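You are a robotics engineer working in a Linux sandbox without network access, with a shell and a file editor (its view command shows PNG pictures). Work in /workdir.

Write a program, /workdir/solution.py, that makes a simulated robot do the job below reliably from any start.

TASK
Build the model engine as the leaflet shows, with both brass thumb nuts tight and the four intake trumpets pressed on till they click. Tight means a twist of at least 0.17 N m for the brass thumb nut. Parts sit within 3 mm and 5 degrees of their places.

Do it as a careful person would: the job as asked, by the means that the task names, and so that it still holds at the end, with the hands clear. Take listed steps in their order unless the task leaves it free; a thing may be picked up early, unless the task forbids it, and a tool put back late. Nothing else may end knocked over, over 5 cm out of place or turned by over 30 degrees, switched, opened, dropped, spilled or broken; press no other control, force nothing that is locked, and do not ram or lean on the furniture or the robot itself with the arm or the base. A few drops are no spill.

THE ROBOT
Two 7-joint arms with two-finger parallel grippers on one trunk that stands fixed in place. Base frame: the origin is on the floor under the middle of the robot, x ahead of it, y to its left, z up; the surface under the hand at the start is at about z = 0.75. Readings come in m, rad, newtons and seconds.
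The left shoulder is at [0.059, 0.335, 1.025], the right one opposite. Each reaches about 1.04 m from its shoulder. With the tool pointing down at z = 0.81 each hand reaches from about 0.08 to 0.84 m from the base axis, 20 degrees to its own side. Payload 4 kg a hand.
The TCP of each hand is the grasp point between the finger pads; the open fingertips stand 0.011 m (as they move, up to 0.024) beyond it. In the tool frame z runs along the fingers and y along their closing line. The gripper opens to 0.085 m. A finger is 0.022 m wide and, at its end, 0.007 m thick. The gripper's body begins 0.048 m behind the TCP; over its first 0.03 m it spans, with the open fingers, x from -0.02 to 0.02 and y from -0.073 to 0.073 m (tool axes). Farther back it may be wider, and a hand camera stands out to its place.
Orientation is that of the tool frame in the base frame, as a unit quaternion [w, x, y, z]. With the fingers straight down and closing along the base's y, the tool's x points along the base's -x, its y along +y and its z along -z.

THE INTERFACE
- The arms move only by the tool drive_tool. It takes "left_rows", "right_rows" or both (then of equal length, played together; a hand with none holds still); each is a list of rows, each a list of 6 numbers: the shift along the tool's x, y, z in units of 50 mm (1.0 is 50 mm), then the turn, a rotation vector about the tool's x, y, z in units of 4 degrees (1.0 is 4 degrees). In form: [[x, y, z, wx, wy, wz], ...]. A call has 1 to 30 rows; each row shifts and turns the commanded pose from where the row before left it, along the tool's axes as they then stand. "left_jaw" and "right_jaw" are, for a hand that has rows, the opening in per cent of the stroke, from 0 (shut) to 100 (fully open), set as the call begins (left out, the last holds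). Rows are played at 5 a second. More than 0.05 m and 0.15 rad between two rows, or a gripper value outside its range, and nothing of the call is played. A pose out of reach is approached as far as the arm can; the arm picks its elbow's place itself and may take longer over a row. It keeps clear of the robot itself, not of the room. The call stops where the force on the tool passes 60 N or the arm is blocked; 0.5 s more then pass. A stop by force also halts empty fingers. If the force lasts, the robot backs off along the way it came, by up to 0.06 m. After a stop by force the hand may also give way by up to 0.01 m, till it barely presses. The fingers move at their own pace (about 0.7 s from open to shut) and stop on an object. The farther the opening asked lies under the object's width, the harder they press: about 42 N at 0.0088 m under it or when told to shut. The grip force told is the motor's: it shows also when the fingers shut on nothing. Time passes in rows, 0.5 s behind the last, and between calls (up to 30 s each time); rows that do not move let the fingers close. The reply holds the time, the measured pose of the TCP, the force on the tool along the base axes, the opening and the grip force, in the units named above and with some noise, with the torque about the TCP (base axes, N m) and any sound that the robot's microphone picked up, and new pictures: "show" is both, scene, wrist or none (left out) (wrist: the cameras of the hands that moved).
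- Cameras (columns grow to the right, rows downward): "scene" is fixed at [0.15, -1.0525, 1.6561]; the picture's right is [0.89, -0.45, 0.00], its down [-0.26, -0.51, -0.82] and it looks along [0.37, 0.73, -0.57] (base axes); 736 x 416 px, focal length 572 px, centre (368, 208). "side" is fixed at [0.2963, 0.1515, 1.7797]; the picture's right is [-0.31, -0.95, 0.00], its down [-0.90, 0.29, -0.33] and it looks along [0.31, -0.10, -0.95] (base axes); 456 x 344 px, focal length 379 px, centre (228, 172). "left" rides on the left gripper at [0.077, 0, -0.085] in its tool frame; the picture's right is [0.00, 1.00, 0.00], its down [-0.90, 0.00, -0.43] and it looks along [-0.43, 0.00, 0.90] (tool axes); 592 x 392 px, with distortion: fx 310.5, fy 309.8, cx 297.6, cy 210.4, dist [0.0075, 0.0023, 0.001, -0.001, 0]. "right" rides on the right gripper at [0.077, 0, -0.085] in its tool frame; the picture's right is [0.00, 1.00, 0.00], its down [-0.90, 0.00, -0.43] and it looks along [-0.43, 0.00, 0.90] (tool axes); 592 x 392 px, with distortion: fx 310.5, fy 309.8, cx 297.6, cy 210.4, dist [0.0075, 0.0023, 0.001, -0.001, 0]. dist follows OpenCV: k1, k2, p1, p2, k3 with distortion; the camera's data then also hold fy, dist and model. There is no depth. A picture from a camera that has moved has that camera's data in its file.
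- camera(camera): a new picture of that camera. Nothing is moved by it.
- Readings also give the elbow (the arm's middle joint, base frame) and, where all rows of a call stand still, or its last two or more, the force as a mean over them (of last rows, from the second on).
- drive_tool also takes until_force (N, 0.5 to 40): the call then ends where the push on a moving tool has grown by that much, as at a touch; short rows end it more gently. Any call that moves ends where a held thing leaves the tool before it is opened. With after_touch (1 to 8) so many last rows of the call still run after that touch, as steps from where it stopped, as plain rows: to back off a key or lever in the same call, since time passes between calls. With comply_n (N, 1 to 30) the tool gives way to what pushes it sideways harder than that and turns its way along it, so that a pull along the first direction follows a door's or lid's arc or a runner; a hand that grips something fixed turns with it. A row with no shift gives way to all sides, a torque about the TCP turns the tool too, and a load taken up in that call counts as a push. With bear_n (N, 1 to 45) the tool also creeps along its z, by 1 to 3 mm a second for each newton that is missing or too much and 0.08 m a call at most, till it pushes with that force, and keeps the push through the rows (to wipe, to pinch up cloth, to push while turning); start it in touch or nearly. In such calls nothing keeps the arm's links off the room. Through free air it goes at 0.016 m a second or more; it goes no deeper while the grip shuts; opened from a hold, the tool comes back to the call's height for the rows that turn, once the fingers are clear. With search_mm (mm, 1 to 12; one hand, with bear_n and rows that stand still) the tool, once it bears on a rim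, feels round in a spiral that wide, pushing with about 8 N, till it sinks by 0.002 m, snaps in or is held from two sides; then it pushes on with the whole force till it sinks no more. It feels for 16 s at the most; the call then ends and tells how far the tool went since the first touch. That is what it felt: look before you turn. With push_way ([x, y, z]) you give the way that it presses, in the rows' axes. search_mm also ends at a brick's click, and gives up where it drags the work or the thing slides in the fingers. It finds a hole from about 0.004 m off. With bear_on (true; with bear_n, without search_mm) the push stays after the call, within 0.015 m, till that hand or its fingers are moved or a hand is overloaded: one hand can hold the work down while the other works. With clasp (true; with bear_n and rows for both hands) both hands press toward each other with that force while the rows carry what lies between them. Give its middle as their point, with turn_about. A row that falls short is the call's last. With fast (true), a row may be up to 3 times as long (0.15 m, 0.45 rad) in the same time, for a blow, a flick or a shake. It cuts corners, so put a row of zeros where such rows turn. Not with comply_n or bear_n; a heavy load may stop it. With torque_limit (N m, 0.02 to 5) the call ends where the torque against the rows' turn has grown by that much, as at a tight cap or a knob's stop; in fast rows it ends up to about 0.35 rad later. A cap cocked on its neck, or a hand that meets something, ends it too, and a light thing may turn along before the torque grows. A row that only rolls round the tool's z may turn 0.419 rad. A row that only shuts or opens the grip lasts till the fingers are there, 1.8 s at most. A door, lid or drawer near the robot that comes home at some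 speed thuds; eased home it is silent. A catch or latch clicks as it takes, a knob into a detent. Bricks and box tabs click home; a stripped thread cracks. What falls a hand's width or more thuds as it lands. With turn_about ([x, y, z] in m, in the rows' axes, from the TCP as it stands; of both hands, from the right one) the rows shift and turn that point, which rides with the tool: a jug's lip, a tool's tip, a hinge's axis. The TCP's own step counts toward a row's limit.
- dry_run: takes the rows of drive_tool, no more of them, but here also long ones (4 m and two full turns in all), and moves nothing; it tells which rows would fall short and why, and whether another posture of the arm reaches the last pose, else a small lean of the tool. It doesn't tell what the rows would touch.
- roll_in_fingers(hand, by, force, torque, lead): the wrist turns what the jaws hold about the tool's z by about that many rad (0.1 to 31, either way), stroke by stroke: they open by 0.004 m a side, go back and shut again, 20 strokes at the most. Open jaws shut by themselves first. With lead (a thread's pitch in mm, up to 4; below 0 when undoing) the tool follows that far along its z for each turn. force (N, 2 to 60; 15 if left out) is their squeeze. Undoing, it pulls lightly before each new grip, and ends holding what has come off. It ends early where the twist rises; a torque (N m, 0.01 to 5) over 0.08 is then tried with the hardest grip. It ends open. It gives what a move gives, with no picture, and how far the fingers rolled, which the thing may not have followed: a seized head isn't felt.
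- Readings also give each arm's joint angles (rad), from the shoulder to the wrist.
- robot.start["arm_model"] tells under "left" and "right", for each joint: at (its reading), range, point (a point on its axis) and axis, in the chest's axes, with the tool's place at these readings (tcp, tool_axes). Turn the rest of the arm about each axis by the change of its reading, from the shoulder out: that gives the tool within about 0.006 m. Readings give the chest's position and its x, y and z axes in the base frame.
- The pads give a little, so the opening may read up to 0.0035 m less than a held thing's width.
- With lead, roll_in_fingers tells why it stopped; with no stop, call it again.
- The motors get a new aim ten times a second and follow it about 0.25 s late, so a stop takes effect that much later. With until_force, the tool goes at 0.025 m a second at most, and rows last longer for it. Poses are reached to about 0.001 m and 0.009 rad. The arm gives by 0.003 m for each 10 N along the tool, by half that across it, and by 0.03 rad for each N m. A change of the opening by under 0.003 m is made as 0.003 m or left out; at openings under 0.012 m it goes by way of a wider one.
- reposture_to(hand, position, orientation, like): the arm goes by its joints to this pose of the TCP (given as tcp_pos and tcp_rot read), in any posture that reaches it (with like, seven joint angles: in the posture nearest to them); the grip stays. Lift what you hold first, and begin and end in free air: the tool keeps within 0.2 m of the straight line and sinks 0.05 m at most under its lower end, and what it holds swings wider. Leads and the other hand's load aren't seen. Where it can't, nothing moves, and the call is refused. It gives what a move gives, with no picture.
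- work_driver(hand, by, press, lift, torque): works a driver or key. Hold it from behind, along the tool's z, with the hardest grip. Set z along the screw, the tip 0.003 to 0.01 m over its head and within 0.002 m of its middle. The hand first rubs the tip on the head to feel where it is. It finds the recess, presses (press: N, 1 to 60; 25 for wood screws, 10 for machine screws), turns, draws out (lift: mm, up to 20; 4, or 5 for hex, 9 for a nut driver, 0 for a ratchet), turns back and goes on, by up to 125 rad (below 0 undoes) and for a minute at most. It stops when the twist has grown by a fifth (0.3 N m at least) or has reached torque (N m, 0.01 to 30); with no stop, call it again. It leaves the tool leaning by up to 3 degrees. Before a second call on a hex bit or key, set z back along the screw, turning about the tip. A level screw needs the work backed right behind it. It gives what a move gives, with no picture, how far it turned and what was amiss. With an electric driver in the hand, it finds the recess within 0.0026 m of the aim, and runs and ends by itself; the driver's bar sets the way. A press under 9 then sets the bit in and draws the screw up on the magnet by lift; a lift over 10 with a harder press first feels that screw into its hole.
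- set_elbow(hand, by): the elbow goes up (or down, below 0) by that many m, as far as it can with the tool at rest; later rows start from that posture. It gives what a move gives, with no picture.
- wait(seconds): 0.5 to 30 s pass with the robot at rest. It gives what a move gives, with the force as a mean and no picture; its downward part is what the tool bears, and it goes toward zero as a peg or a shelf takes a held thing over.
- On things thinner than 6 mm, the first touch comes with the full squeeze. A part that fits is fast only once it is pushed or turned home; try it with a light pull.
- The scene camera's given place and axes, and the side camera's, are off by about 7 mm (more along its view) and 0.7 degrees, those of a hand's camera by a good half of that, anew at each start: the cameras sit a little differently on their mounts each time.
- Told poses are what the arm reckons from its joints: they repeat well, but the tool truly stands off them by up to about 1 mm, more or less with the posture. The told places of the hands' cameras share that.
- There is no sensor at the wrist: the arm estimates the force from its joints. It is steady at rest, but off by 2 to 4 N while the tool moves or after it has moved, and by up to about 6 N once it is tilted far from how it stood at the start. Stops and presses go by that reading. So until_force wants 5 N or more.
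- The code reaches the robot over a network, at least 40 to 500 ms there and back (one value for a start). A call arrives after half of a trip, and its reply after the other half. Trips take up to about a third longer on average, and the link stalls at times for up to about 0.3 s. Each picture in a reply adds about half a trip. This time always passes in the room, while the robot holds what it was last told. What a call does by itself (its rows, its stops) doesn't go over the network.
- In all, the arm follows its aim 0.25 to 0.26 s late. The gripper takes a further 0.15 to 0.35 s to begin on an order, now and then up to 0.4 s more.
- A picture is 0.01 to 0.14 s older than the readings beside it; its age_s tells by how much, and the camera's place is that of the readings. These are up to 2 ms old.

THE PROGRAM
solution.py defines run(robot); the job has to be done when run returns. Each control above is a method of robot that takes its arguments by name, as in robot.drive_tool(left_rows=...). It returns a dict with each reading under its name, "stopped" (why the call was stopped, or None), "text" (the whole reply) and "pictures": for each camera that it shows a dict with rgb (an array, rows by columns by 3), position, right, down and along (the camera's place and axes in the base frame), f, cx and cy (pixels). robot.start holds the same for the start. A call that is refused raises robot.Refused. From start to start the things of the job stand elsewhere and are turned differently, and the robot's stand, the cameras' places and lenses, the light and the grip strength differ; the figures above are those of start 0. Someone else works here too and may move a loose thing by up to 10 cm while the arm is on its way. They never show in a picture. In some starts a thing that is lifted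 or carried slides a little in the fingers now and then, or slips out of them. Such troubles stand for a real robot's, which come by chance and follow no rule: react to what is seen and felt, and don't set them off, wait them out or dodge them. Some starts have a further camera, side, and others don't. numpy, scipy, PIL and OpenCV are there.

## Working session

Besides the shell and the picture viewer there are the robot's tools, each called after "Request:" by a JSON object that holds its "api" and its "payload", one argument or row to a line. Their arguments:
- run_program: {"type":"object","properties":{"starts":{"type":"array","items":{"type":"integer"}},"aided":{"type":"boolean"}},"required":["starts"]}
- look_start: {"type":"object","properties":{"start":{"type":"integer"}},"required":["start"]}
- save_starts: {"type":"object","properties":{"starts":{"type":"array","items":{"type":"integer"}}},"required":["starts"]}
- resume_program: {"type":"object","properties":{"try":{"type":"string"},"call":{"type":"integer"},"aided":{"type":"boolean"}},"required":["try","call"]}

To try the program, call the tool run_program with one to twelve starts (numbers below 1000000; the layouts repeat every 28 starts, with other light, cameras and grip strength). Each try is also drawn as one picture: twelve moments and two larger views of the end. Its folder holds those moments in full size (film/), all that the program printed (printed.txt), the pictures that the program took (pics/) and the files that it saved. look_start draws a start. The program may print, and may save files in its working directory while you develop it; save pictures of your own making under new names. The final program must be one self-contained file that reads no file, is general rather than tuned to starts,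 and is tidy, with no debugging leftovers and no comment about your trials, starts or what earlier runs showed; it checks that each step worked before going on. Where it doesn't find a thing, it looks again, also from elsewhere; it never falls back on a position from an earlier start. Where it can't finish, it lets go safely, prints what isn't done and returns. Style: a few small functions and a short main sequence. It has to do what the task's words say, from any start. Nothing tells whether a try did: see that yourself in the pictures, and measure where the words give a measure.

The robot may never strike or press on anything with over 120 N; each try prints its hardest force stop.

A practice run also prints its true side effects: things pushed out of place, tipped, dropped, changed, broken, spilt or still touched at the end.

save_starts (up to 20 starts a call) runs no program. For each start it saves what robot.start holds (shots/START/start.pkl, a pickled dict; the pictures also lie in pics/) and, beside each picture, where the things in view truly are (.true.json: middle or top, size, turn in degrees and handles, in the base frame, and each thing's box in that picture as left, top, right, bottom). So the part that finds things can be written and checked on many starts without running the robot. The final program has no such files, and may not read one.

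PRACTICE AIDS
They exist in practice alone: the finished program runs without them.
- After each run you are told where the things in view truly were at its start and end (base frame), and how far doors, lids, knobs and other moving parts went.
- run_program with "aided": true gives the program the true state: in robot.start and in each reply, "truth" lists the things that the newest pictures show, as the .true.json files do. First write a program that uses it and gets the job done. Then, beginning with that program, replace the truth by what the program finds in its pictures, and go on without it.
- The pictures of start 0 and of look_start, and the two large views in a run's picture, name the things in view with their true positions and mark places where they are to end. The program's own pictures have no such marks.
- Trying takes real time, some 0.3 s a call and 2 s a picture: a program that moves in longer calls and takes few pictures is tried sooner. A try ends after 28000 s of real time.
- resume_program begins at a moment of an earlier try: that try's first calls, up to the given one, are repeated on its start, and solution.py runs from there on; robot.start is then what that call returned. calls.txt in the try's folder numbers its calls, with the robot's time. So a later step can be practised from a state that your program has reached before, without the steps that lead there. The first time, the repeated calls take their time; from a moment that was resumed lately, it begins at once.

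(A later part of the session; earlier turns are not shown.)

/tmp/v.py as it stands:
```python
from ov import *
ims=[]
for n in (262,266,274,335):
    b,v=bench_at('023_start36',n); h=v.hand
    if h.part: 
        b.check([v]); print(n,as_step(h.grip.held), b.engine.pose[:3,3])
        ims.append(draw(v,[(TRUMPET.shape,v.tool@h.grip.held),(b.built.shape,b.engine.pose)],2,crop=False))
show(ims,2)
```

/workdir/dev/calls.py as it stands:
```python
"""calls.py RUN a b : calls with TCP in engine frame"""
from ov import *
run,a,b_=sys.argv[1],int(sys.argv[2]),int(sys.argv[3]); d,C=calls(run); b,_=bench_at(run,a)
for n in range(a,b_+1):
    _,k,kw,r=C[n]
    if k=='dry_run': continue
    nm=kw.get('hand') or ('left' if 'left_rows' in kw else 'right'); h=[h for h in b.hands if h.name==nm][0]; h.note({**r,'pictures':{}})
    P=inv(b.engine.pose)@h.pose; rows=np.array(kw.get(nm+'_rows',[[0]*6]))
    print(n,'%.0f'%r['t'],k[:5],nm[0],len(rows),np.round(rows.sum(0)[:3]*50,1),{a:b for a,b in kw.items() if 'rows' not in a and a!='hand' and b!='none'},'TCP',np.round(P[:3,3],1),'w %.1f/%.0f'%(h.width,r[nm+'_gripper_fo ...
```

View /workdir/view/a.png

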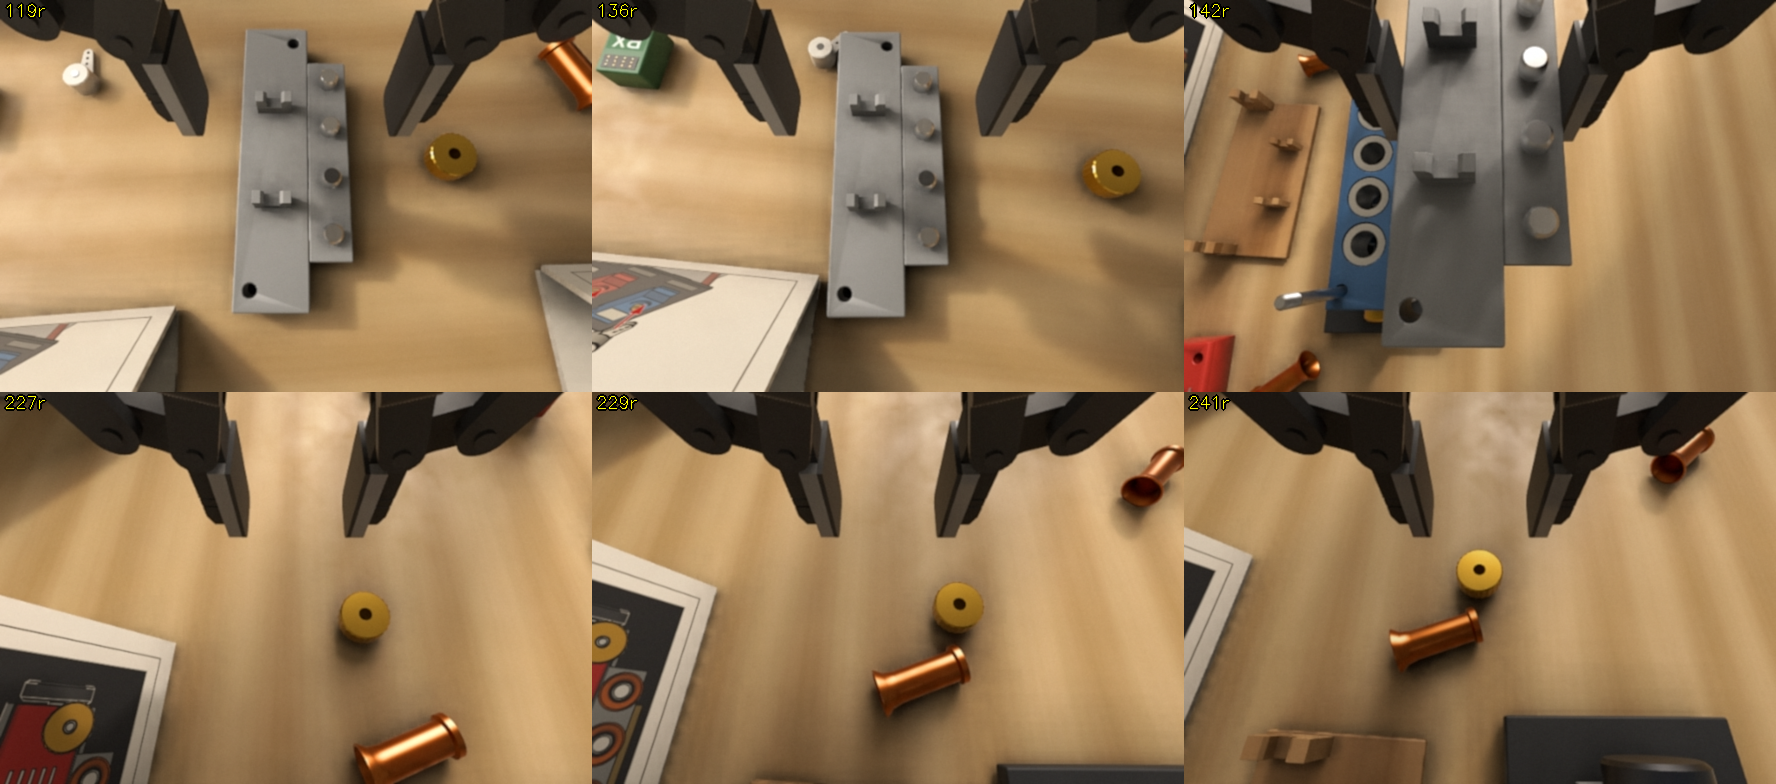

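```bash
cd /workdir/dev; cp /tmp/v.py t_v.py; python t_v.py;  python calls.py 023_start36 333 350
```

```text
266 [  0.86   0.48  55.17   0.14 179.6   -0.77] [434.58 175.83 748.86]
274 [  0.68   0.35  55.49   0.14 179.72  -0.33] [434.49 175.74 748.87]
335 [   0.38    0.16   56.36   -0.46 -178.99   -0.63] [434.52 176.05 749.17]
333 1005 drive l 1 [-1.7  1.7 -0. ] {} TCP [-41.6 -29.  206.4] w 20.8/35 F [-0. -1. -1.] Tz 0.15  
334 1006 drive l 3 [ 0.1  0.  18.3] {'until_force': 12} TCP [-42.4 -29.3 188. ] w 20.8/35 F [ 0. -0. -0.] Tz 0.29  
335 1008 drive l 2 [-0.  0.  0.] {'show': 'wrist'} TCP [-42.3 -29.  188.1] w 20.8/35 F [ 0. -0. -0.] Tz 0.28  
336 1009 drive l 1 [ 1.1 -0.2  1. ] {} TCP [-41.3 -28.1 186.9] w 20.8/35 F [ 0.  0. -0.] Tz 0.15  
337 1010 drive l 1 [ 0.3  0.9 -0.2] {} TCP [-40.9 -30.  186.8] w 20.8/35 F [ 0.  1. -1.] Tz 0.11  
338 1011 drive l 1 [-0.5 -0.8 -0.3] {} TCP [-40.7 -29.  187.4] w 20.8/35 F [ 0.  0. -2.] Tz 0.09  
339 1012 drive l 1 [-0.5  0.2  0.4] {} TCP [-41.8 -28.4 187.3] w 20.8/34 F [ 0. -0. -1.] Tz 0.15  
340 1014 drive l 4 [ 0.5 -0.1 29.2] {'until_force': 15} TCP [-41.3 -28.7 161.4] w 20.8/34 F [-1. -0.  8.] Tz 0.19  
341 1015 drive l 1 [-0.1  0.  -4.1] {} TCP [-41.6 -28.9 161.6] w 20.8/35 F [ 1. -1. -1.] Tz 0.27  
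342 1016 drive l 1 [0. 0. 0.] {'left_jaw': 33.99765533411489} TCP [-41.5 -28.9 161.6] w 29.6/0 F [ 0. -1. -1.] Tz 0.27  
343 1018 drive l 4 [ -1.   0. -60.] {'show': 'wrist'} TCP [-41.8 -28.8 222. ] w 29.6/0 F [-0. -1. -1.] Tz 0.08  
344 1020 drive l 1 [ 1.2 -1.1 15.8] {'left_jaw': 14.06799531066823} TCP [-41.  -28.  205.9] w 12.5/0 F [-0. -1. -2.] Tz 0.14  
345 1021 drive l 1 [-0.7  1.6 -0. ] {} TCP [-41.5 -29.6 206. ] w 12.5/0 F [-0. -1. -2.] Tz 0.22  
346 1023 drive l 6 [-0.1  0.1 45.1] {'until_force': 8} TCP [-41.2 -29.  171.5] w 12.5/0 F [-0. -1.  0.] Tz 0.20 stopped in row 6 (left hand):  
347 1024 drive l 2 [ 0.  -0.   3.5] {} TCP [-41.  -28.8 171.4] w 12.5/1 F [-1. -0.  6.] Tz 0.22  
348 1026 drive l 2 [ 0.  -0.   3.5] {} TCP [-40.9 -28.9 171.2] w 12.5/1 F [-1. -0. 13.] Tz 0.21  
349 1027 drive l 2 [ 0.  -0.   3.5] {} TCP [-40.6 -28.8 170.2] w 12.7/1 F [-3.  0. 20.] Tz 0.21  ['heard: snap']
350 1028 drive l 1 [-0.   0.  -9.2] {} TCP [-41.4 -29.6 170.5] w 12.5/0 F [ 0. -1. -0.] Tz 0.23  
```

View /workdir/view/a.png

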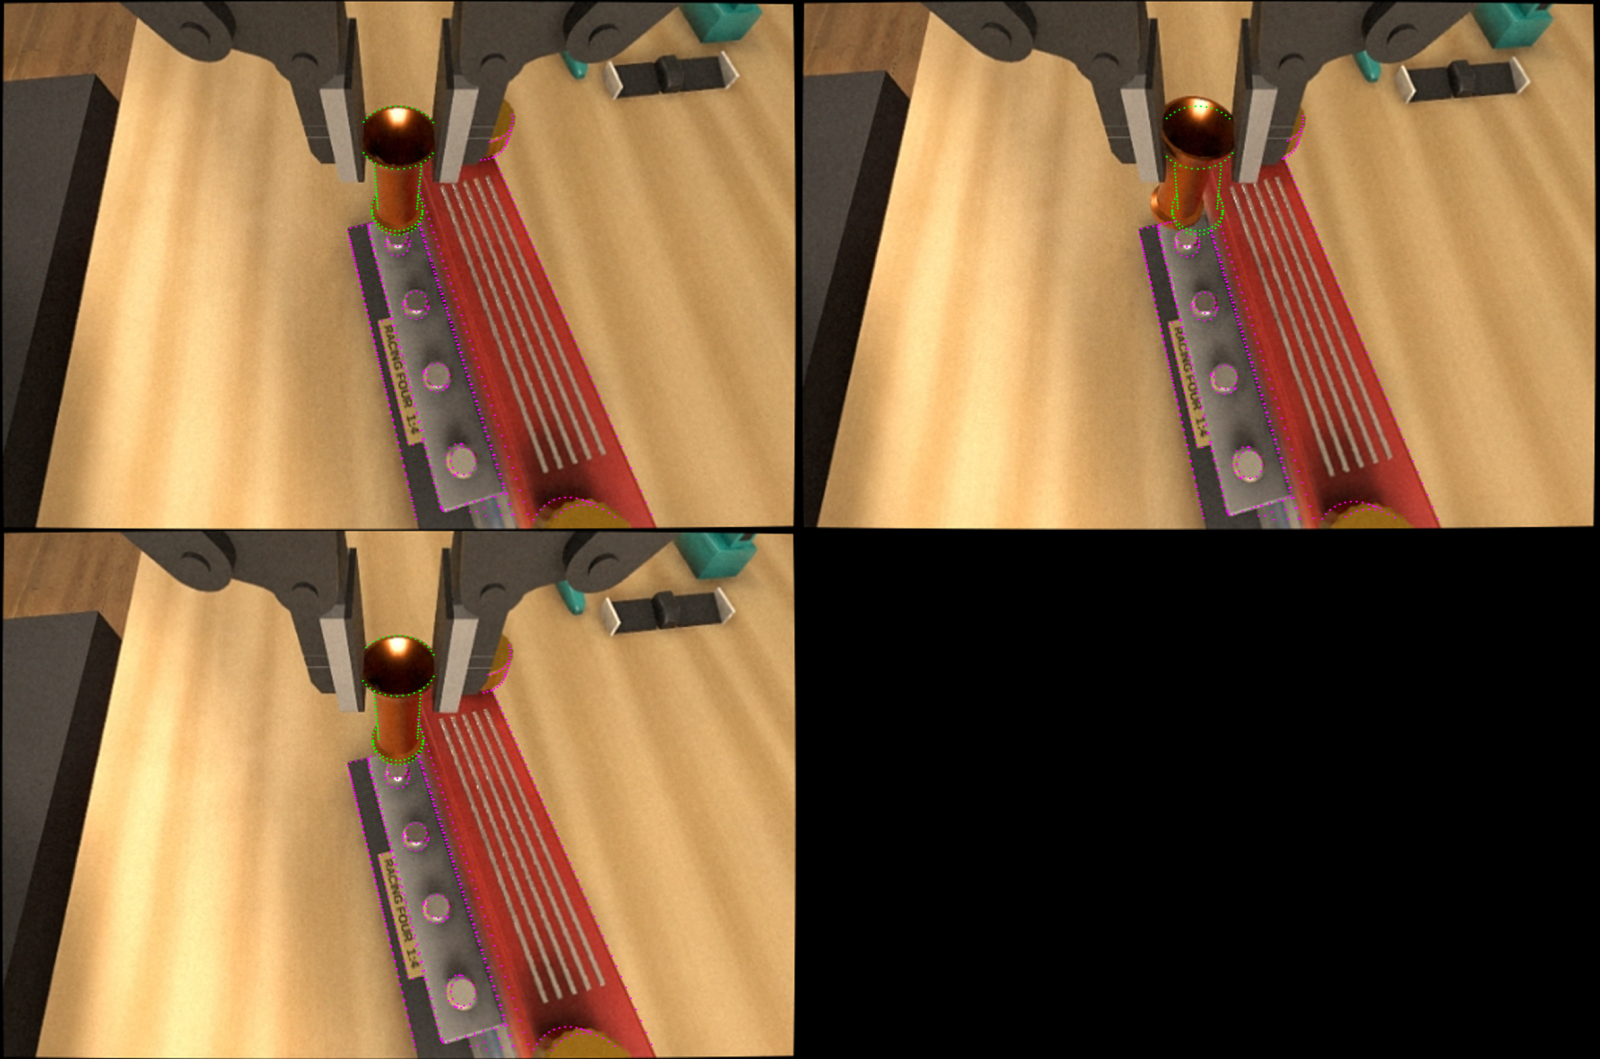

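```bash
cd /workdir; wc -l dev/src/*.py
```

```text
  284 dev/src/1_shapes.py
  296 dev/src/2_vision.py
  122 dev/src/3_parts.py
  177 dev/src/4_hands.py
   95 dev/src/5_plan.py
  230 dev/src/6_shop.py
  220 dev/src/7_work.py
 1424 total
```

```bash
cd /workdir/dev; cat src/1_shapes.py src/2_vision.py
```

```text
"""Builds the model engine of the leaflet with two arms and their hand cameras.

Lengths are in mm and angles in degrees; a pose is a 4 x 4 matrix. Every part is found
by fitting a wire model of it to the edges in the hand cameras' pictures.
"""
import re
from collections import Counter
from contextlib import suppress
from dataclasses import dataclass, field, replace
from functools import cached_property, lru_cache
from itertools import product, takewhile

import cv2
import numpy as np
from numpy.linalg import inv, norm
from scipy.spatial import KDTree
from scipy.spatial.transform import Rotation

TABLE = 750.0
BENCH = (320, 940, -560, 560)  # x and y range in which parts are looked for
X, Y, Z = np.eye(3)
GREY, RED, GOLD, NOT_GREY, NOT_GOLD = (0, 1), (1, 1), (2, 1), (0, 0), (2, 0)  # tints, and if they are there


# ---------------------------------------------------------------- poses

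def frame(x=0, y=0, z=0, yaw=0, pitch=0, roll=0):
    """The pose with this origin and these turns about z, y and x."""
    return rigid(Rotation.from_euler("ZYX", [yaw, pitch, roll], degrees=True), (x, y, z))


def rigid(rotation, origin):
    pose = np.eye(4)
    pose[:3, :3], pose[:3, 3] = rotation.as_matrix(), origin
    return pose


def nudge(step):
    """The pose of a small step: three shifts and a rotation vector."""
    return rigid(Rotation.from_rotvec(step[3:], degrees=True), step[:3])


def as_step(pose):
    return np.r_[pose[:3, 3], Rotation.from_matrix(pose[:3, :3]).as_rotvec(degrees=True)]


def shifted(pose, by):
    return frame(*by) @ pose


def moved(pose, points):
    return np.asarray(points) @ pose[:3, :3].T + pose[:3, 3]


def heading(vector):
    return np.degrees(np.arctan2(vector[..., 1], vector[..., 0]))


def apart(a, b):
    return norm(a[:3, 3] - b[:3, 3])


# ---------------------------------------------------------------- wire models

class Shape:
    """Boxes and rods, with points along the edges that a camera sees of them."""

    def __init__(self, pitch=3.0, bonus=0.0):
        self.pitch = pitch
        self.bonus = bonus              # added to its edges' score: above 0 if glints drown them
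        self.solids = np.zeros((0, 9))  # centre, half size, 1 for each axis across a rod
        self.marks = np.zeros((0, 7))   # point, direction, radius if it is a rod's side
        self.probes = np.zeros((0, 5))  # point, which tint, whether it is there

    def line(self, a, b, radius=0.0):
        a, way = np.array(a, float), np.subtract(b, a)
        count = max(2, round(norm(way) / self.pitch))
        points = a + np.outer((np.arange(count) + 0.5) / count, way)
        self.marks = np.r_[self.marks, np.c_[points, [[*way / norm(way), radius]] * count]]
        return self

    def outline(self, xs, ys, z):
        for x, y in zip(xs, ys):
            self.line((x, ys[0], z), (x, ys[1], z)).line((xs[0], y, z), (xs[1], y, z))
        return self

    def ring(self, centre, radius, axis=Z):
        count = max(12, round(8 * radius / self.pitch))
        angle = (np.arange(count)[:, None] + 0.5) * 2 * np.pi / count
        out = np.cos(angle) * np.roll(axis, 1) + np.sin(angle) * np.roll(axis, 2)
        marks = np.c_[centre + radius * out, np.cross(axis, out), np.zeros(count)]
        self.marks = np.r_[self.marks, marks]
        return self

    def solid(self, xs, ys, zs):
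        spans = np.array([xs, ys, zs], float)
        self.solids = np.r_[self.solids, [[*spans.mean(1), *np.ptp(spans, axis=1) / 2, 0, 0, 0]]]
        return self

    def box(self, xs, ys, zs):
        for x, y in product(xs, ys):
            self.line((x, y, zs[0]), (x, y, zs[1]))
        return self.solid(xs, ys, zs).outline(xs, ys, zs[0]).outline(xs, ys, zs[1])

    def rod(self, radius, span, axis=Z, at=(0, 0, 0), rims=(0, 1)):
        ends = at + np.outer(span, axis)
        half = radius * (1 - axis) + axis * np.ptp(span) / 2
        self.solids = np.r_[self.solids, [[*ends.mean(0), *half, *1 - axis]]]
        for rim in rims:
            self.ring(ends[rim], radius, axis)
        return self.line(*ends, radius).line(*ends, -radius)

    def paint(self, xs, ys, zs, colour):
        self.probes = np.r_[self.probes, [(*point, *colour) for point in product(xs, ys, zs)]]
        return self

    def joined(self, other, at=(0, 0, 0)):
        both = Shape()
        both.solids = np.r_[self.solids, other.solids + np.r_[at, np.zeros(6)]]
        both.marks, both.probes = np.r_[self.marks, other.marks + np.r_[at, np.zeros(4)]], self.probes
        return both

    def edges(self, eye):
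        """Points and directions of the edges that are in sight from the eye."""
        points, ways, radius = self.marks[:, :3], self.marks[:, 3:6], self.marks[:, 6:]
        out = eye - points
        out -= ways * (out * ways).sum(1, keepdims=True)
        far = norm(out, axis=1, keepdims=True) + 1e-9
        lean = np.clip(radius / far, -1, 1)
        points = points + radius * (out * lean + np.cross(ways, out) * np.sqrt(1 - lean ** 2)) / far
        seen = (abs(lean[:, 0]) < 0.9) & ~self.hides(points, eye)
        return points[seen], ways[seen]

    def hides(self, points, eye):
        """Whether the line from each point to the eye runs through a solid."""
        centre, half, across = np.split(self.solids, 3, axis=1)
        half = half - 0.3
        start, way = points[:, None] - centre, (eye - points)[:, None] + 1e-9
        first, last = (-half * np.sign(way) - start) / way, (half * np.sign(way) - start) / way
        a, b = (way ** 2 * across).sum(2) + 1e-12, (way * start * across).sum(2)
        c = (start ** 2 * across).sum(2) - (half * across).max(1) ** 2
        root, is_rod = np.sqrt(np.maximum(b * b - a * c, 0)), across.any(1)
        first = np.maximum(first.max(2), np.where(is_rod, (-b - root) / a, 0))
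        last = np.minimum(last.min(2), np.where(is_rod, (-b + root) / a, 1))
        return (np.maximum(first, 0) < np.minimum(last, 1)).any(1)

    def gap(self, points):
        """About how far each point is from the solids; below 0 inside."""
        centre, half, across = np.split(self.solids, 3, axis=1)
        off = abs(points[:, None] - centre)
        off = np.where(across, norm(off * across, axis=2, keepdims=True), off)
        return (off - half).max(2).min(1)

    @cached_property
    def skin(self):
        """Points spread over the solids' surfaces."""
        found = []
        for centre, half, across in self.solids.reshape(-1, 3, 3):
            steps = [np.linspace(-1, 1, 2 + int(min(h / 3, 1 + h / 8))) for h in half]
            unit = np.array([p for p in product(*steps) if np.abs(p).max() == 1])
            reach = np.maximum(norm(unit * across, axis=1, keepdims=True), 1)
            found.append(centre + half * np.where(across, unit / reach, unit))
        return np.vstack(found)


def both(size):
    return -size, size


STUDS = ((-68, 10), (68, -10))
CYLINDERS = (-42, -14, 14, 42)
SPIGOT_ROW = -29
DECK, BLOCK_TOP, HEAD_TOP, COVER_TOP, STUD_TOP = 43.7, 83.7, 103.7, 127.7, 139


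def crankcase():
    shape = Shape(4).solid(both(102), both(48), (1, 15)).outline(both(102), both(48), 15)
    shape.outline(both(102), both(48), 2).outline(both(35), (-43, -33), 15.3)
    shape.outline(both(78), both(21), 15.3).outline(both(56), both(15), DECK)
    for side in both(1):
        shape.solid(both(78), (15 * side, 21 * side), (15, DECK))
        shape.line((-78, 21 * side, DECK), (78, 21 * side, DECK))
        for end in both(1):
            shape.solid((56 * end, 78 * end), (4.2 * side, 21 * side), (15, DECK))
            shape.line((56 * end, 4.2 * side, DECK), (78 * end, 4.2 * side, DECK))
            shape.line((78 * end, 4.2 * side, DECK), (78 * end, 21 * side, DECK))
            shape.line((78 * end, 21 * side, 15), (78 * end, 21 * side, DECK))
    for x, y in STUDS:
        shape.rod(3, (DECK, STUD_TOP), at=(x, y, 0), rims=())
    shape.paint(range(-30, 31, 10), [38], [15], GREY).paint(range(-30, 31, 10), [-38], [15], NOT_GREY)
    return shape.paint(both(92), (-40, 0, 40), [15], GREY)


def drilled(shape, top):
    """Block, head and cover each have a hole for either stud."""
    for x, y in STUDS:
        shape.ring((x, y, top), 3.4)
    return shape


def block():
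    shape = drilled(Shape().box(both(78), both(17.6), (0, 40)), 40)
    for x in CYLINDERS:
        shape.ring((x, 0, 40), 12.8)
    return shape.paint(both(68), both(8), [30], GREY).paint(both(28), both(12), [30], GREY)


def head():
    shape = drilled(Shape().box(both(78), both(17.6), (0, 20)), 20).box(both(55), (-39, -17.6), (8, 20))
    for x, side in product(both(26), both(1)):
        shape.box((x - 3, x + 3), (3.8 * side, 9 * side), (20, 33))
    for x in CYLINDERS:
        shape.rod(5, (20, 26.5), at=(x, SPIGOT_ROW, 0), rims=(0,)).ring((x, SPIGOT_ROW, 27.5), 4)
    return shape.paint((-70, -40, 0, 40, 70), [0], [15], GREY).paint(CYLINDERS, [-30], [15], GREY)


def cover():
    shape = Shape().box(both(78), both(17), (0, 20.5)).solid(both(75), both(14), (20, 24))
    return drilled(shape, 24).paint(range(-70, 71, 28), both(12), [18], RED)


def crankshaft():
    shape = Shape(bonus=0.4).rod(3.9, (-80, -51), X, rims=()).rod(3.9, (51, 80), X, rims=())
    for x, side in product(CYLINDERS, both(6.5)):
        shape.rod(11.5, (x + side - 2.5, x + side + 2.5), X).paint([x + side], [0], [5], GREY)
        shape.paint([x + side], [3 * side], [0], NOT_GREY)
    shape.paint([84.5], (-8, 0, 8), [5], GREY).paint([-84], (-4, 0, 4), [2], GOLD)
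    return shape.rod(16.9, (80.9, 88), X).rod(10, (-86.6, -81.1), X)


def camshaft():
    shape = Shape(2, bonus=0.6).rod(3, both(51), X)
    for x, side in product((7, 17.5, 34.5, 46), both(1)):
        shape.rod(5.3, (x * side - 3, x * side + 3), X).paint([x * side], both(1), [1], GREY)
    shape.paint((-50, -48, 48, 50), both(1), [0], GREY).paint((-57, -55, 55, 57), both(1), [0], NOT_GREY)
    return shape.paint(range(-48, 49, 8), both(8.5), [0], NOT_GREY)


def liner():
    shape = Shape(2, bonus=-0.14).rod(9.9, (0, 25), rims=(0,)).rod(12, (25, 28), rims=(1,)).ring(28 * Z, 7.9)
    return shape.paint(both(7), both(7), [28], NOT_GOLD).paint(both(14), both(14), [28], NOT_GREY)


def thumb_nut():
    shape = Shape(2).rod(12.4, (5, 14), rims=(0,)).ring(15 * Z, 11.85).ring(15 * Z, 3.2)
    return shape.paint(both(6), both(6), [13], GOLD)


def trumpet():
    shape = Shape(2).rod(9.1, (0, 3)).rod(7, (3, 34), rims=()).rod(10.8, (41, 42), rims=(1,))
    return shape.solid(both(6), both(6), (34, 41)).paint([0], both(4), (4, 15, 27, 38), GOLD)


def tip_depth(width):
    """How far the fingertips stand beyond the TCP at this opening."""
    return np.sqrt(57.5 ** 2 - (width / 2 - 5.5) ** 2) - 33


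@lru_cache
def gripper_shape(width):
    """Fingers and gripper body, in the tool's frame."""
    shape, tip = Shape(), tip_depth(width)
    for side in both(1):
        for half, thick, near, far in ((11, 7.5, 0, 10), (11, 12, 10, 34), (15, 28, 34, 62)):
            shape.solid(both(half), (side * width / 2, side * (width / 2 + thick)), (tip - far, tip - near))
    return shape.solid(both(20), both(63 + width / 8), (-100, -48))


@lru_cache
def hand_shape(width):
    """The gripper with the camera and the wrist behind it."""
    shape = Shape().solid((-62, 38), both(38), (-140, -76)).solid((62, 102), both(14), (-114, -78))
    return shape.solid((-46, 74), both(47), (-240, -140)).joined(gripper_shape(width))


def pad_edges(width):
    """The edges of the finger pads that the hand's own camera sees."""
    shape, tip = Shape(2), tip_depth(width)
    for side in both(1):
        y = side * width / 2
        shape.line((-11, y, tip - 34), (-11, y, tip - 4)).line((-8, y, tip), (8, y, tip))
        shape.line((11, y + 1.55 * side, tip - 32), (11, y + 1.55 * side, tip - 4))
        shape.line((10.4, y + side, tip - 0.6), (10.4, y + 6 * side, tip - 0.6))
    return shape


# ---------------------------------------------------------------- seeing

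MOUNT = frame(77, 0, -84.3, pitch=-25.5) @ frame(yaw=90)  # a hand camera in its tool's frame
ON_TABLE = (20, 20, 0.3, 0.05, 0.05, 20)  # how far a fit may shift and turn a thing, per axis


def grain(image):
    """Edge directions as complex numbers of the doubled angle, of length near 1 on a clear edge."""
    shade = cv2.GaussianBlur(np.log(image + 15), (0, 0), 0.8)
    gx, gy = (cv2.Sobel(shade, -1, dx, 1 - dx, scale=1 / 8) for dx in (1, 0))
    xx, yy, xy = (cv2.transform(a * b, np.ones((1, 3))) for a, b in ((gx, gx), (gy, gy), (gx, gy)))
    return (xx - yy + 2j * xy) / (xx + yy + 0.004)


class View:
    """One picture of a hand camera, with the place it was taken from."""

    def __init__(self, picture, hand):
        self.hand, self.width = hand, hand.width
        self.lens = np.array([[picture["f"], 0, picture["cx"]],
                              [0, picture.get("fy", picture["f"]), picture["cy"]], [0, 0, 1]])
        bent = np.array(picture.get("dist", np.zeros(5)), float)
        self.image = cv2.undistort(picture["rgb"].astype(np.float32), self.lens, bent)
        axes = np.c_[picture["right"], picture["down"], picture["along"]]
        self.tool = rigid(Rotation.from_matrix(axes), 1000 * np.array(picture["position"])) @ inv(MOUNT)
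        self.blockers = [(gripper_shape(round(self.width - 2)), self.tool)]

    @property
    def camera(self):
        return self.tool @ self.hand.mount

    @cached_property
    def grain(self):
        return grain(self.image)

    @cached_property
    def hue(self):
        shade = np.log(self.image + 10)
        return cv2.transform(shade, np.array([[-1.0, 0, 1], [1, -1, 0], [0, 1, -1]]))

    @cached_property
    def tint(self):
        """How much greyer, redder and more golden than the wooden table each pixel is: 0 to 1."""
        return np.clip((self.hue - self.hand.wood - 0.1) / 0.22, 0, 1).astype(np.float32)

    def pixels(self, points):
        """Where points of the camera's frame show."""
        return points[..., :2] / np.maximum(points[..., 2:], 1) * self.lens.diagonal()[:2] + self.lens[:2, 2]

    def shows(self, points, others=()):
        """Which points of the base frame lie in the picture with nothing in front of them."""
        spots = self.pixels(moved(inv(self.camera), points))
        seen = ((spots > 6) & (spots < np.subtract(self.image.shape[1::-1], 7))).all(1)
        for shape, pose in [*self.blockers, *others]:
            back = inv(pose)
            seen[seen] = ~shape.hides(moved(back, points[seen]), moved(back, self.camera[:3, 3]))
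        return seen

    def edges(self, shape, pose, others=()):
        points, ways = shape.edges(moved(inv(pose), self.camera[:3, 3]))
        seen = self.shows(moved(pose, points), others)
        return points[seen], ways[seen]

    def trace(self, edges, pose):
        """The pixels of model edges and the unit vectors across them."""
        to_camera = inv(self.camera) @ pose
        spots = self.pixels(moved(to_camera, edges[0]))
        along = self.pixels(moved(to_camera, edges[0] + 0.1 * edges[1])) - spots
        return spots, along[:, ::-1] * (1, -1) / (norm(along, axis=1, keepdims=True) + 1e-9)

    def sample(self, spots, image=None):
        spots = spots.astype(np.float32)
        return cv2.remap(self.image if image is None else image, spots[..., 0], spots[..., 1],
                         cv2.INTER_CUBIC, borderMode=cv2.BORDER_REPLICATE)

    def agreement(self, edges, pose):
        """For each model edge point, how well the picture's edges run along it: -1 to 1."""
        spots, across = self.trace(edges, pose)
        column, row = np.clip(np.rint(spots), 0, np.subtract(self.image.shape[1::-1], 1)).astype(int).T
        return (self.grain[row, column] * (across @ (1, -1j)) ** 2).real

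    def miscolour(self, shape, pose, others=()):
        """For each of the model's colour probes in sight, how wrong the picture's tint is: 0 to 1."""
        points, (which, wanted) = moved(pose, shape.probes[:, :3]), shape.probes[:, 3:].T
        tints = self.sample(self.pixels(moved(inv(self.camera), points))[None], self.tint)[0]
        return abs(which.astype(int).choose(tints.T) - wanted)[self.shows(points, others)]

    def measure(self, edges, pose, reach):
        """Pixels from each model edge point to the picture's edge, their weights, and
        how each point's pixel follows a step of the thing."""
        spots, across = self.trace(edges, pose)
        steps = np.arange(-reach - 1, reach + 1.1, 0.5)
        strip = spots[:, None] + steps[:, None] * across[:, None]
        colour = sum(self.sample(strip + k * across[:, None, ::-1] * (1, -1)) for k in (-1, 0, 1)) / 3
        slope = norm(colour[:, 2:] - colour[:, :-2], axis=2)
        peaks = (slope[:, 1:-1] >= slope[:, :-2]) & (slope[:, 1:-1] > slope[:, 2:])
        liking = peaks * np.sqrt(slope[:, 1:-1]) * np.exp(-(steps[2:-2] / reach) ** 2)
        best, rows = liking.argmax(1), np.arange(len(spots))
        before, peak, after = (slope[rows, best + k] for k in range(3))
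        miss = steps[best + 2] + 0.25 * (before - after) / np.minimum(before - 2 * peak + after, -1e-6)
        weight = peaks.any(1) * np.clip((peak - 3) / 17, 0, 1)
        to_camera = inv(self.camera) @ pose
        points, gain = moved(to_camera, edges[0]), across * self.lens.diagonal()[:2]
        pull = np.c_[gain, -(gain * points[:, :2]).sum(1) / points[:, 2]] / points[:, 2:] @ to_camera[:3, :3]
        return np.where(weight > 0, miss, 0), weight, np.c_[pull, np.radians(np.cross(edges[0], pull))]


def solve(miss, weight, slopes, reach, stiffness, drift):
    """The step that best explains the misses, outliers aside, against a spring to the first guess."""
    step = np.zeros(len(stiffness))
    for _ in range(6):
        trust = weight / (1 + ((miss - slopes @ step) / (0.2 * reach)) ** 2) / 4
        firmness = slopes.T @ (trust[:, None] * slopes) + stiffness
        step = np.linalg.solve(firmness, slopes.T @ (trust * miss) - stiffness @ drift)
    return step


def sightings(shape, pose, views, others=()):
    found = [(view, view.edges(shape, pose, others)) for view in views]
    return [(view, edges) for view, edges in found if len(edges[0]) > 5]


def rating(shape, agreement, miscolour):
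    return (agreement + shape.bonus) * np.maximum(1.2 - 1.2 * miscolour / max(shape.probes[:, 4].mean(), 0.5), 0)


def likeness(shape, pose, views, others=()):
    """How well the pictures' edges bear out a thing at this pose: about 0 for not at all, 1 at best."""
    lines = [view.agreement(edges, pose) for view, edges in sightings(shape, pose, views, others)]
    return np.concatenate(lines + [np.zeros(10)]).mean()


def match(shape, pose, views, others=()):
    """The same by edges and colour together, for a thing on the table."""
    wrong = [view.miscolour(shape, pose, others) for view in views]
    return rating(shape, likeness(shape, pose, views, others), np.concatenate(wrong + [[1]]).mean())


def fit(shape, guess, views, play=ON_TABLE, others=(), axes=None, reaches=(9, 5, 3, 2, 2)):
    """The pose near the guess at which the model's edges lie on the pictures'.
    The play is about the given axes; without them, about the guess's own."""
    pose = guess
    basis = np.kron(np.eye(2), np.eye(3) if axes is None else guess[:3, :3].T @ axes[:3, :3])
    stiffness = basis @ np.diag(np.power(play, -2.0)) @ basis.T
    for turn, reach in enumerate(reaches):
        if turn in (0, 2):
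            seen = sightings(shape, pose, views, others)
        if not seen:
            break
        parts = map(np.concatenate, zip(*[view.measure(edges, pose, reach) for view, edges in seen]))
        pose = pose @ nudge(solve(*parts, reach, stiffness, as_step(inv(guess) @ pose)))
    return pose


def best_fit(shape, guesses, views, play, others, axes):
    """The likeness and pose of the best fit from these guesses, of which the first has a lead."""
    poses = [fit(shape, guess, views, play, others, axes) for guess in guesses]
    scores = np.array([likeness(shape, pose, views, others) for pose in poses])
    best = np.argmax(scores + 0.12 * (np.arange(len(poses)) == 0))
    return scores[best], poses[best]


def calibrate(views, shape=None, pose=None, reaches=(5, 3, 2, 2)):
    """Fits the cameras' mounts to their hands' own fingers and, if given, to a thing on the table."""
    hands = list({view.hand.name: view.hand for view in views}.values())
    stiffness = np.diag(np.power((20.0, 20, 20, 2, 2, 2) * len(hands) + (20, 20, 0.02, 0.02, 0.02, 20), -2))
    for reach in reaches:
        rows = []
        for view in views:
            marks = pad_edges(view.width).marks
            targets = [((marks[:, :3], marks[:, 3:6]), view.tool, 0)]
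            targets += [(edges, pose, 1) for _, edges in sightings(shape, pose, [view])] if shape else []
            for edges, place, is_free in targets:
                miss, weight, slopes = view.measure(edges, place, reach)
                link = inv(view.camera) @ place
                pull, twist = slopes[:, :3] @ link[:3, :3].T, slopes[:, 3:] @ link[:3, :3].T
                twist = twist + np.radians(np.cross(link[:3, 3], pull))
                by_mounts = np.kron([hand is view.hand for hand in hands], np.c_[-pull, -twist])
                rows.append((miss, weight, np.c_[by_mounts, is_free * slopes]))
        drift = np.concatenate([as_step(inv(MOUNT) @ hand.mount) for hand in hands] + [np.zeros(6)])
        steps = solve(*map(np.concatenate, zip(*rows)), reach, stiffness, drift).reshape(-1, 6)
        for hand, step in zip(hands, steps):
            hand.mount = hand.mount @ nudge(step)
        pose = pose @ nudge(steps[-1]) if shape else None


def find_mount(hand, views):
    """A first calibration from the fingers alone, wherever the camera sits on its mount."""
    pads = [(view, np.split(pad_edges(view.width).marks[::2, :6], 2, axis=1)) for view in views]

    def fitness(mount):
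        hand.mount = mount
        return np.mean([view.agreement(edges, view.tool).mean() for view, edges in pads])

    def refined(mount):
        hand.mount = mount
        calibrate(views, reaches=(6, 4, 3, 2, 2))
        return hand.mount

    shifts = product(np.arange(-10, 10.1, 1.25), np.arange(-10, 10.1, 2.5), np.arange(-12, 12.1, 4))
    mounts = sorted((MOUNT @ frame(*shift) for shift in shifts), key=fitness)
    hand.mount = max(map(refined, mounts[-8:]), key=fitness)


def flattened(image, warp, size):
    return cv2.warpPerspective(image, warp, size, flags=cv2.WARP_INVERSE_MAP | cv2.INTER_LINEAR)


class PlanView:
    """Several views laid over each other at any height, to search a stretch of the table."""
    CELL, LAYER, WAYS, RIM = 1.5, 5, 8, 80

    def __init__(self, views, area, others=()):
        self.views, self.others, self.corner = views, others, np.array(area[::2], float)
        self.size = tuple(int(np.ptp(span) / self.CELL) for span in (area[:2], area[2:]))
        self.layers = {}

    @cached_property
    def masks(self):
        """For each view, a small picture of how much each pixel counts."""
        masks = []
        for view in self.views:
            columns, rows = np.meshgrid(*(np.arange(0, n, 4) for n in view.image.shape[1::-1]))
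            rays = np.c_[columns.ravel(), rows.ravel(), np.ones(rows.size)] @ inv(view.lens).T
            fall = np.maximum(-rays @ view.camera[2, :3], 0.01)
            on_table = moved(view.camera, rays * ((view.camera[2, 3] - TABLE) / fall)[:, None])
            free = view.shows(on_table, self.others).reshape(rows.shape)
            steep = (fall / norm(rays, axis=1)).reshape(rows.shape)
            masks.append((cv2.erode(free.astype(np.uint8), np.ones((3, 3))) * steep ** 2).astype(np.float32))
        return masks

    def layer(self, index):
        """Maps of what lies at this height: one for each edge direction, then the tints."""
        if index not in self.layers:
            total = np.zeros((*self.size[::-1], 6), np.float32)
            plane = np.array([[self.CELL, 0, self.corner[0]], [0, self.CELL, self.corner[1]],
                              [0, 0, TABLE + index * self.LAYER], [0, 0, 1]])
            for view, mask in zip(self.views, self.masks):
                warp = view.lens @ inv(view.camera)[:3] @ plane
                weight = flattened(mask, np.diag([0.25, 0.25, 1]) @ warp, self.size)
                x, y, w, h = cv2.boundingRect((weight > 0).astype(np.uint8))
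                if w > 4 and h > 4:
                    warp = warp @ [[1, 0, x], [0, 1, y], [0, 0, 1]]
                    lines, tint = grain(flattened(view.image, warp, (w, h))), flattened(view.tint, warp, (w, h))
                    maps = np.dstack([lines.real, lines.imag, tint, np.ones((h, w), np.float32)])
                    total[y:y + h, x:x + w] += maps * weight[y:y + h, x:x + w, None]
            real, imaginary, *tints = np.moveaxis(total[..., :5] / (total[..., 5:] + 0.1), 2, 0)
            angles = np.arange(self.WAYS, dtype=np.float32) * 2 * np.pi / self.WAYS
            maps = [real * np.cos(angle) + imaginary * np.sin(angle) for angle in angles] + tints
            self.layers[index] = [np.pad(one, self.RIM) for one in maps]
        return self.layers[index]

    def under(self, point, which):
        """One of the maps, shifted so that each cell holds what lies at this offset from it."""
        x, y = np.rint(point[:2] / self.CELL).astype(int) + self.RIM
        return self.layer(round(point[2] / self.LAYER))[which][y:y + self.size[1], x:x + self.size[0]]

    def search(self, shape, lie, yaws, count):
        """The likeliest poses of a thing that lies so on the table, turned by one of the yaws."""
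        points, ways = shape.edges(moved(inv(lie), 1e4 * Z))
        level = np.flatnonzero((abs(ways @ lie[2, :3]) < 0.5) & (moved(lie, points)[:, 2] > 4))
        level = level[np.linspace(0, len(level) - 1, min(len(level), 90)).astype(int)]
        best, best_yaw = np.zeros(self.size[::-1], np.float32), np.zeros(self.size[::-1])
        for yaw in yaws:
            pose, lines, wrong = frame(yaw=yaw) @ lie, np.zeros_like(best), np.zeros_like(best)
            for point, way in zip(moved(pose, points[level]), ways[level] @ pose[:3, :3].T):
                lines += self.under(point, round((heading(way) + 90) * self.WAYS / 180) % self.WAYS)
            for point, (which, wanted) in zip(moved(pose, shape.probes[:, :3]), shape.probes[:, 3:]):
                wrong += abs(self.under(point, self.WAYS + int(which)) - int(wanted))
            score = rating(shape, lines / len(level), wrong / len(shape.probes))
            best_yaw[score > best] = yaw
            best = np.maximum(best, score)
        peaks = np.argwhere((best > 0) & (best == cv2.dilate(best, np.ones((7, 7)))))
        peaks = peaks[np.argsort(-best[tuple(peaks.T)])[:count]]
        return [frame(*self.corner + self.CELL * peak[::-1], TABLE, best_yaw[tuple(peak)]) @ lie for peak in peaks]

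    def clutter(self):
        """Points on whatever else is on the table: other kits, the wooden rest and the leaning leaflets."""
        def maps(index):
            return [one[self.RIM:-self.RIM, self.RIM:-self.RIM] for one in self.layer(index)[self.WAYS:]]

        def points(mask, z):
            return np.c_[self.corner + 4 * self.CELL * np.argwhere(mask[::4, ::4])[:, ::-1], np.full(mask[::4, ::4].sum(), z)]

        found, filled = [], True
        for index in range(10):
            filled &= cv2.blur(np.max(maps(index), axis=0), (3, 3)) > 0.7
            found.append(points(filled, TABLE + index * self.LAYER))
        found = [layer[layer[:, 0] < 770] for layer in found]
        grey, other = maps(0)[0], cv2.blur(np.max(maps(0), axis=0), (41, 21))
        edge = cv2.blur(np.roll(grey, -3, 1) - np.roll(grey, 3, 1), (1, 31))
        feet = points((edge > 0.45) & (np.roll(other, -22, 1) > 0.55), TABLE)
        found += [feet[feet[:, 0] > 750] + (0.53 * z, 0, z) for z in range(0, 260, 15)]
        return np.vstack(found)
```

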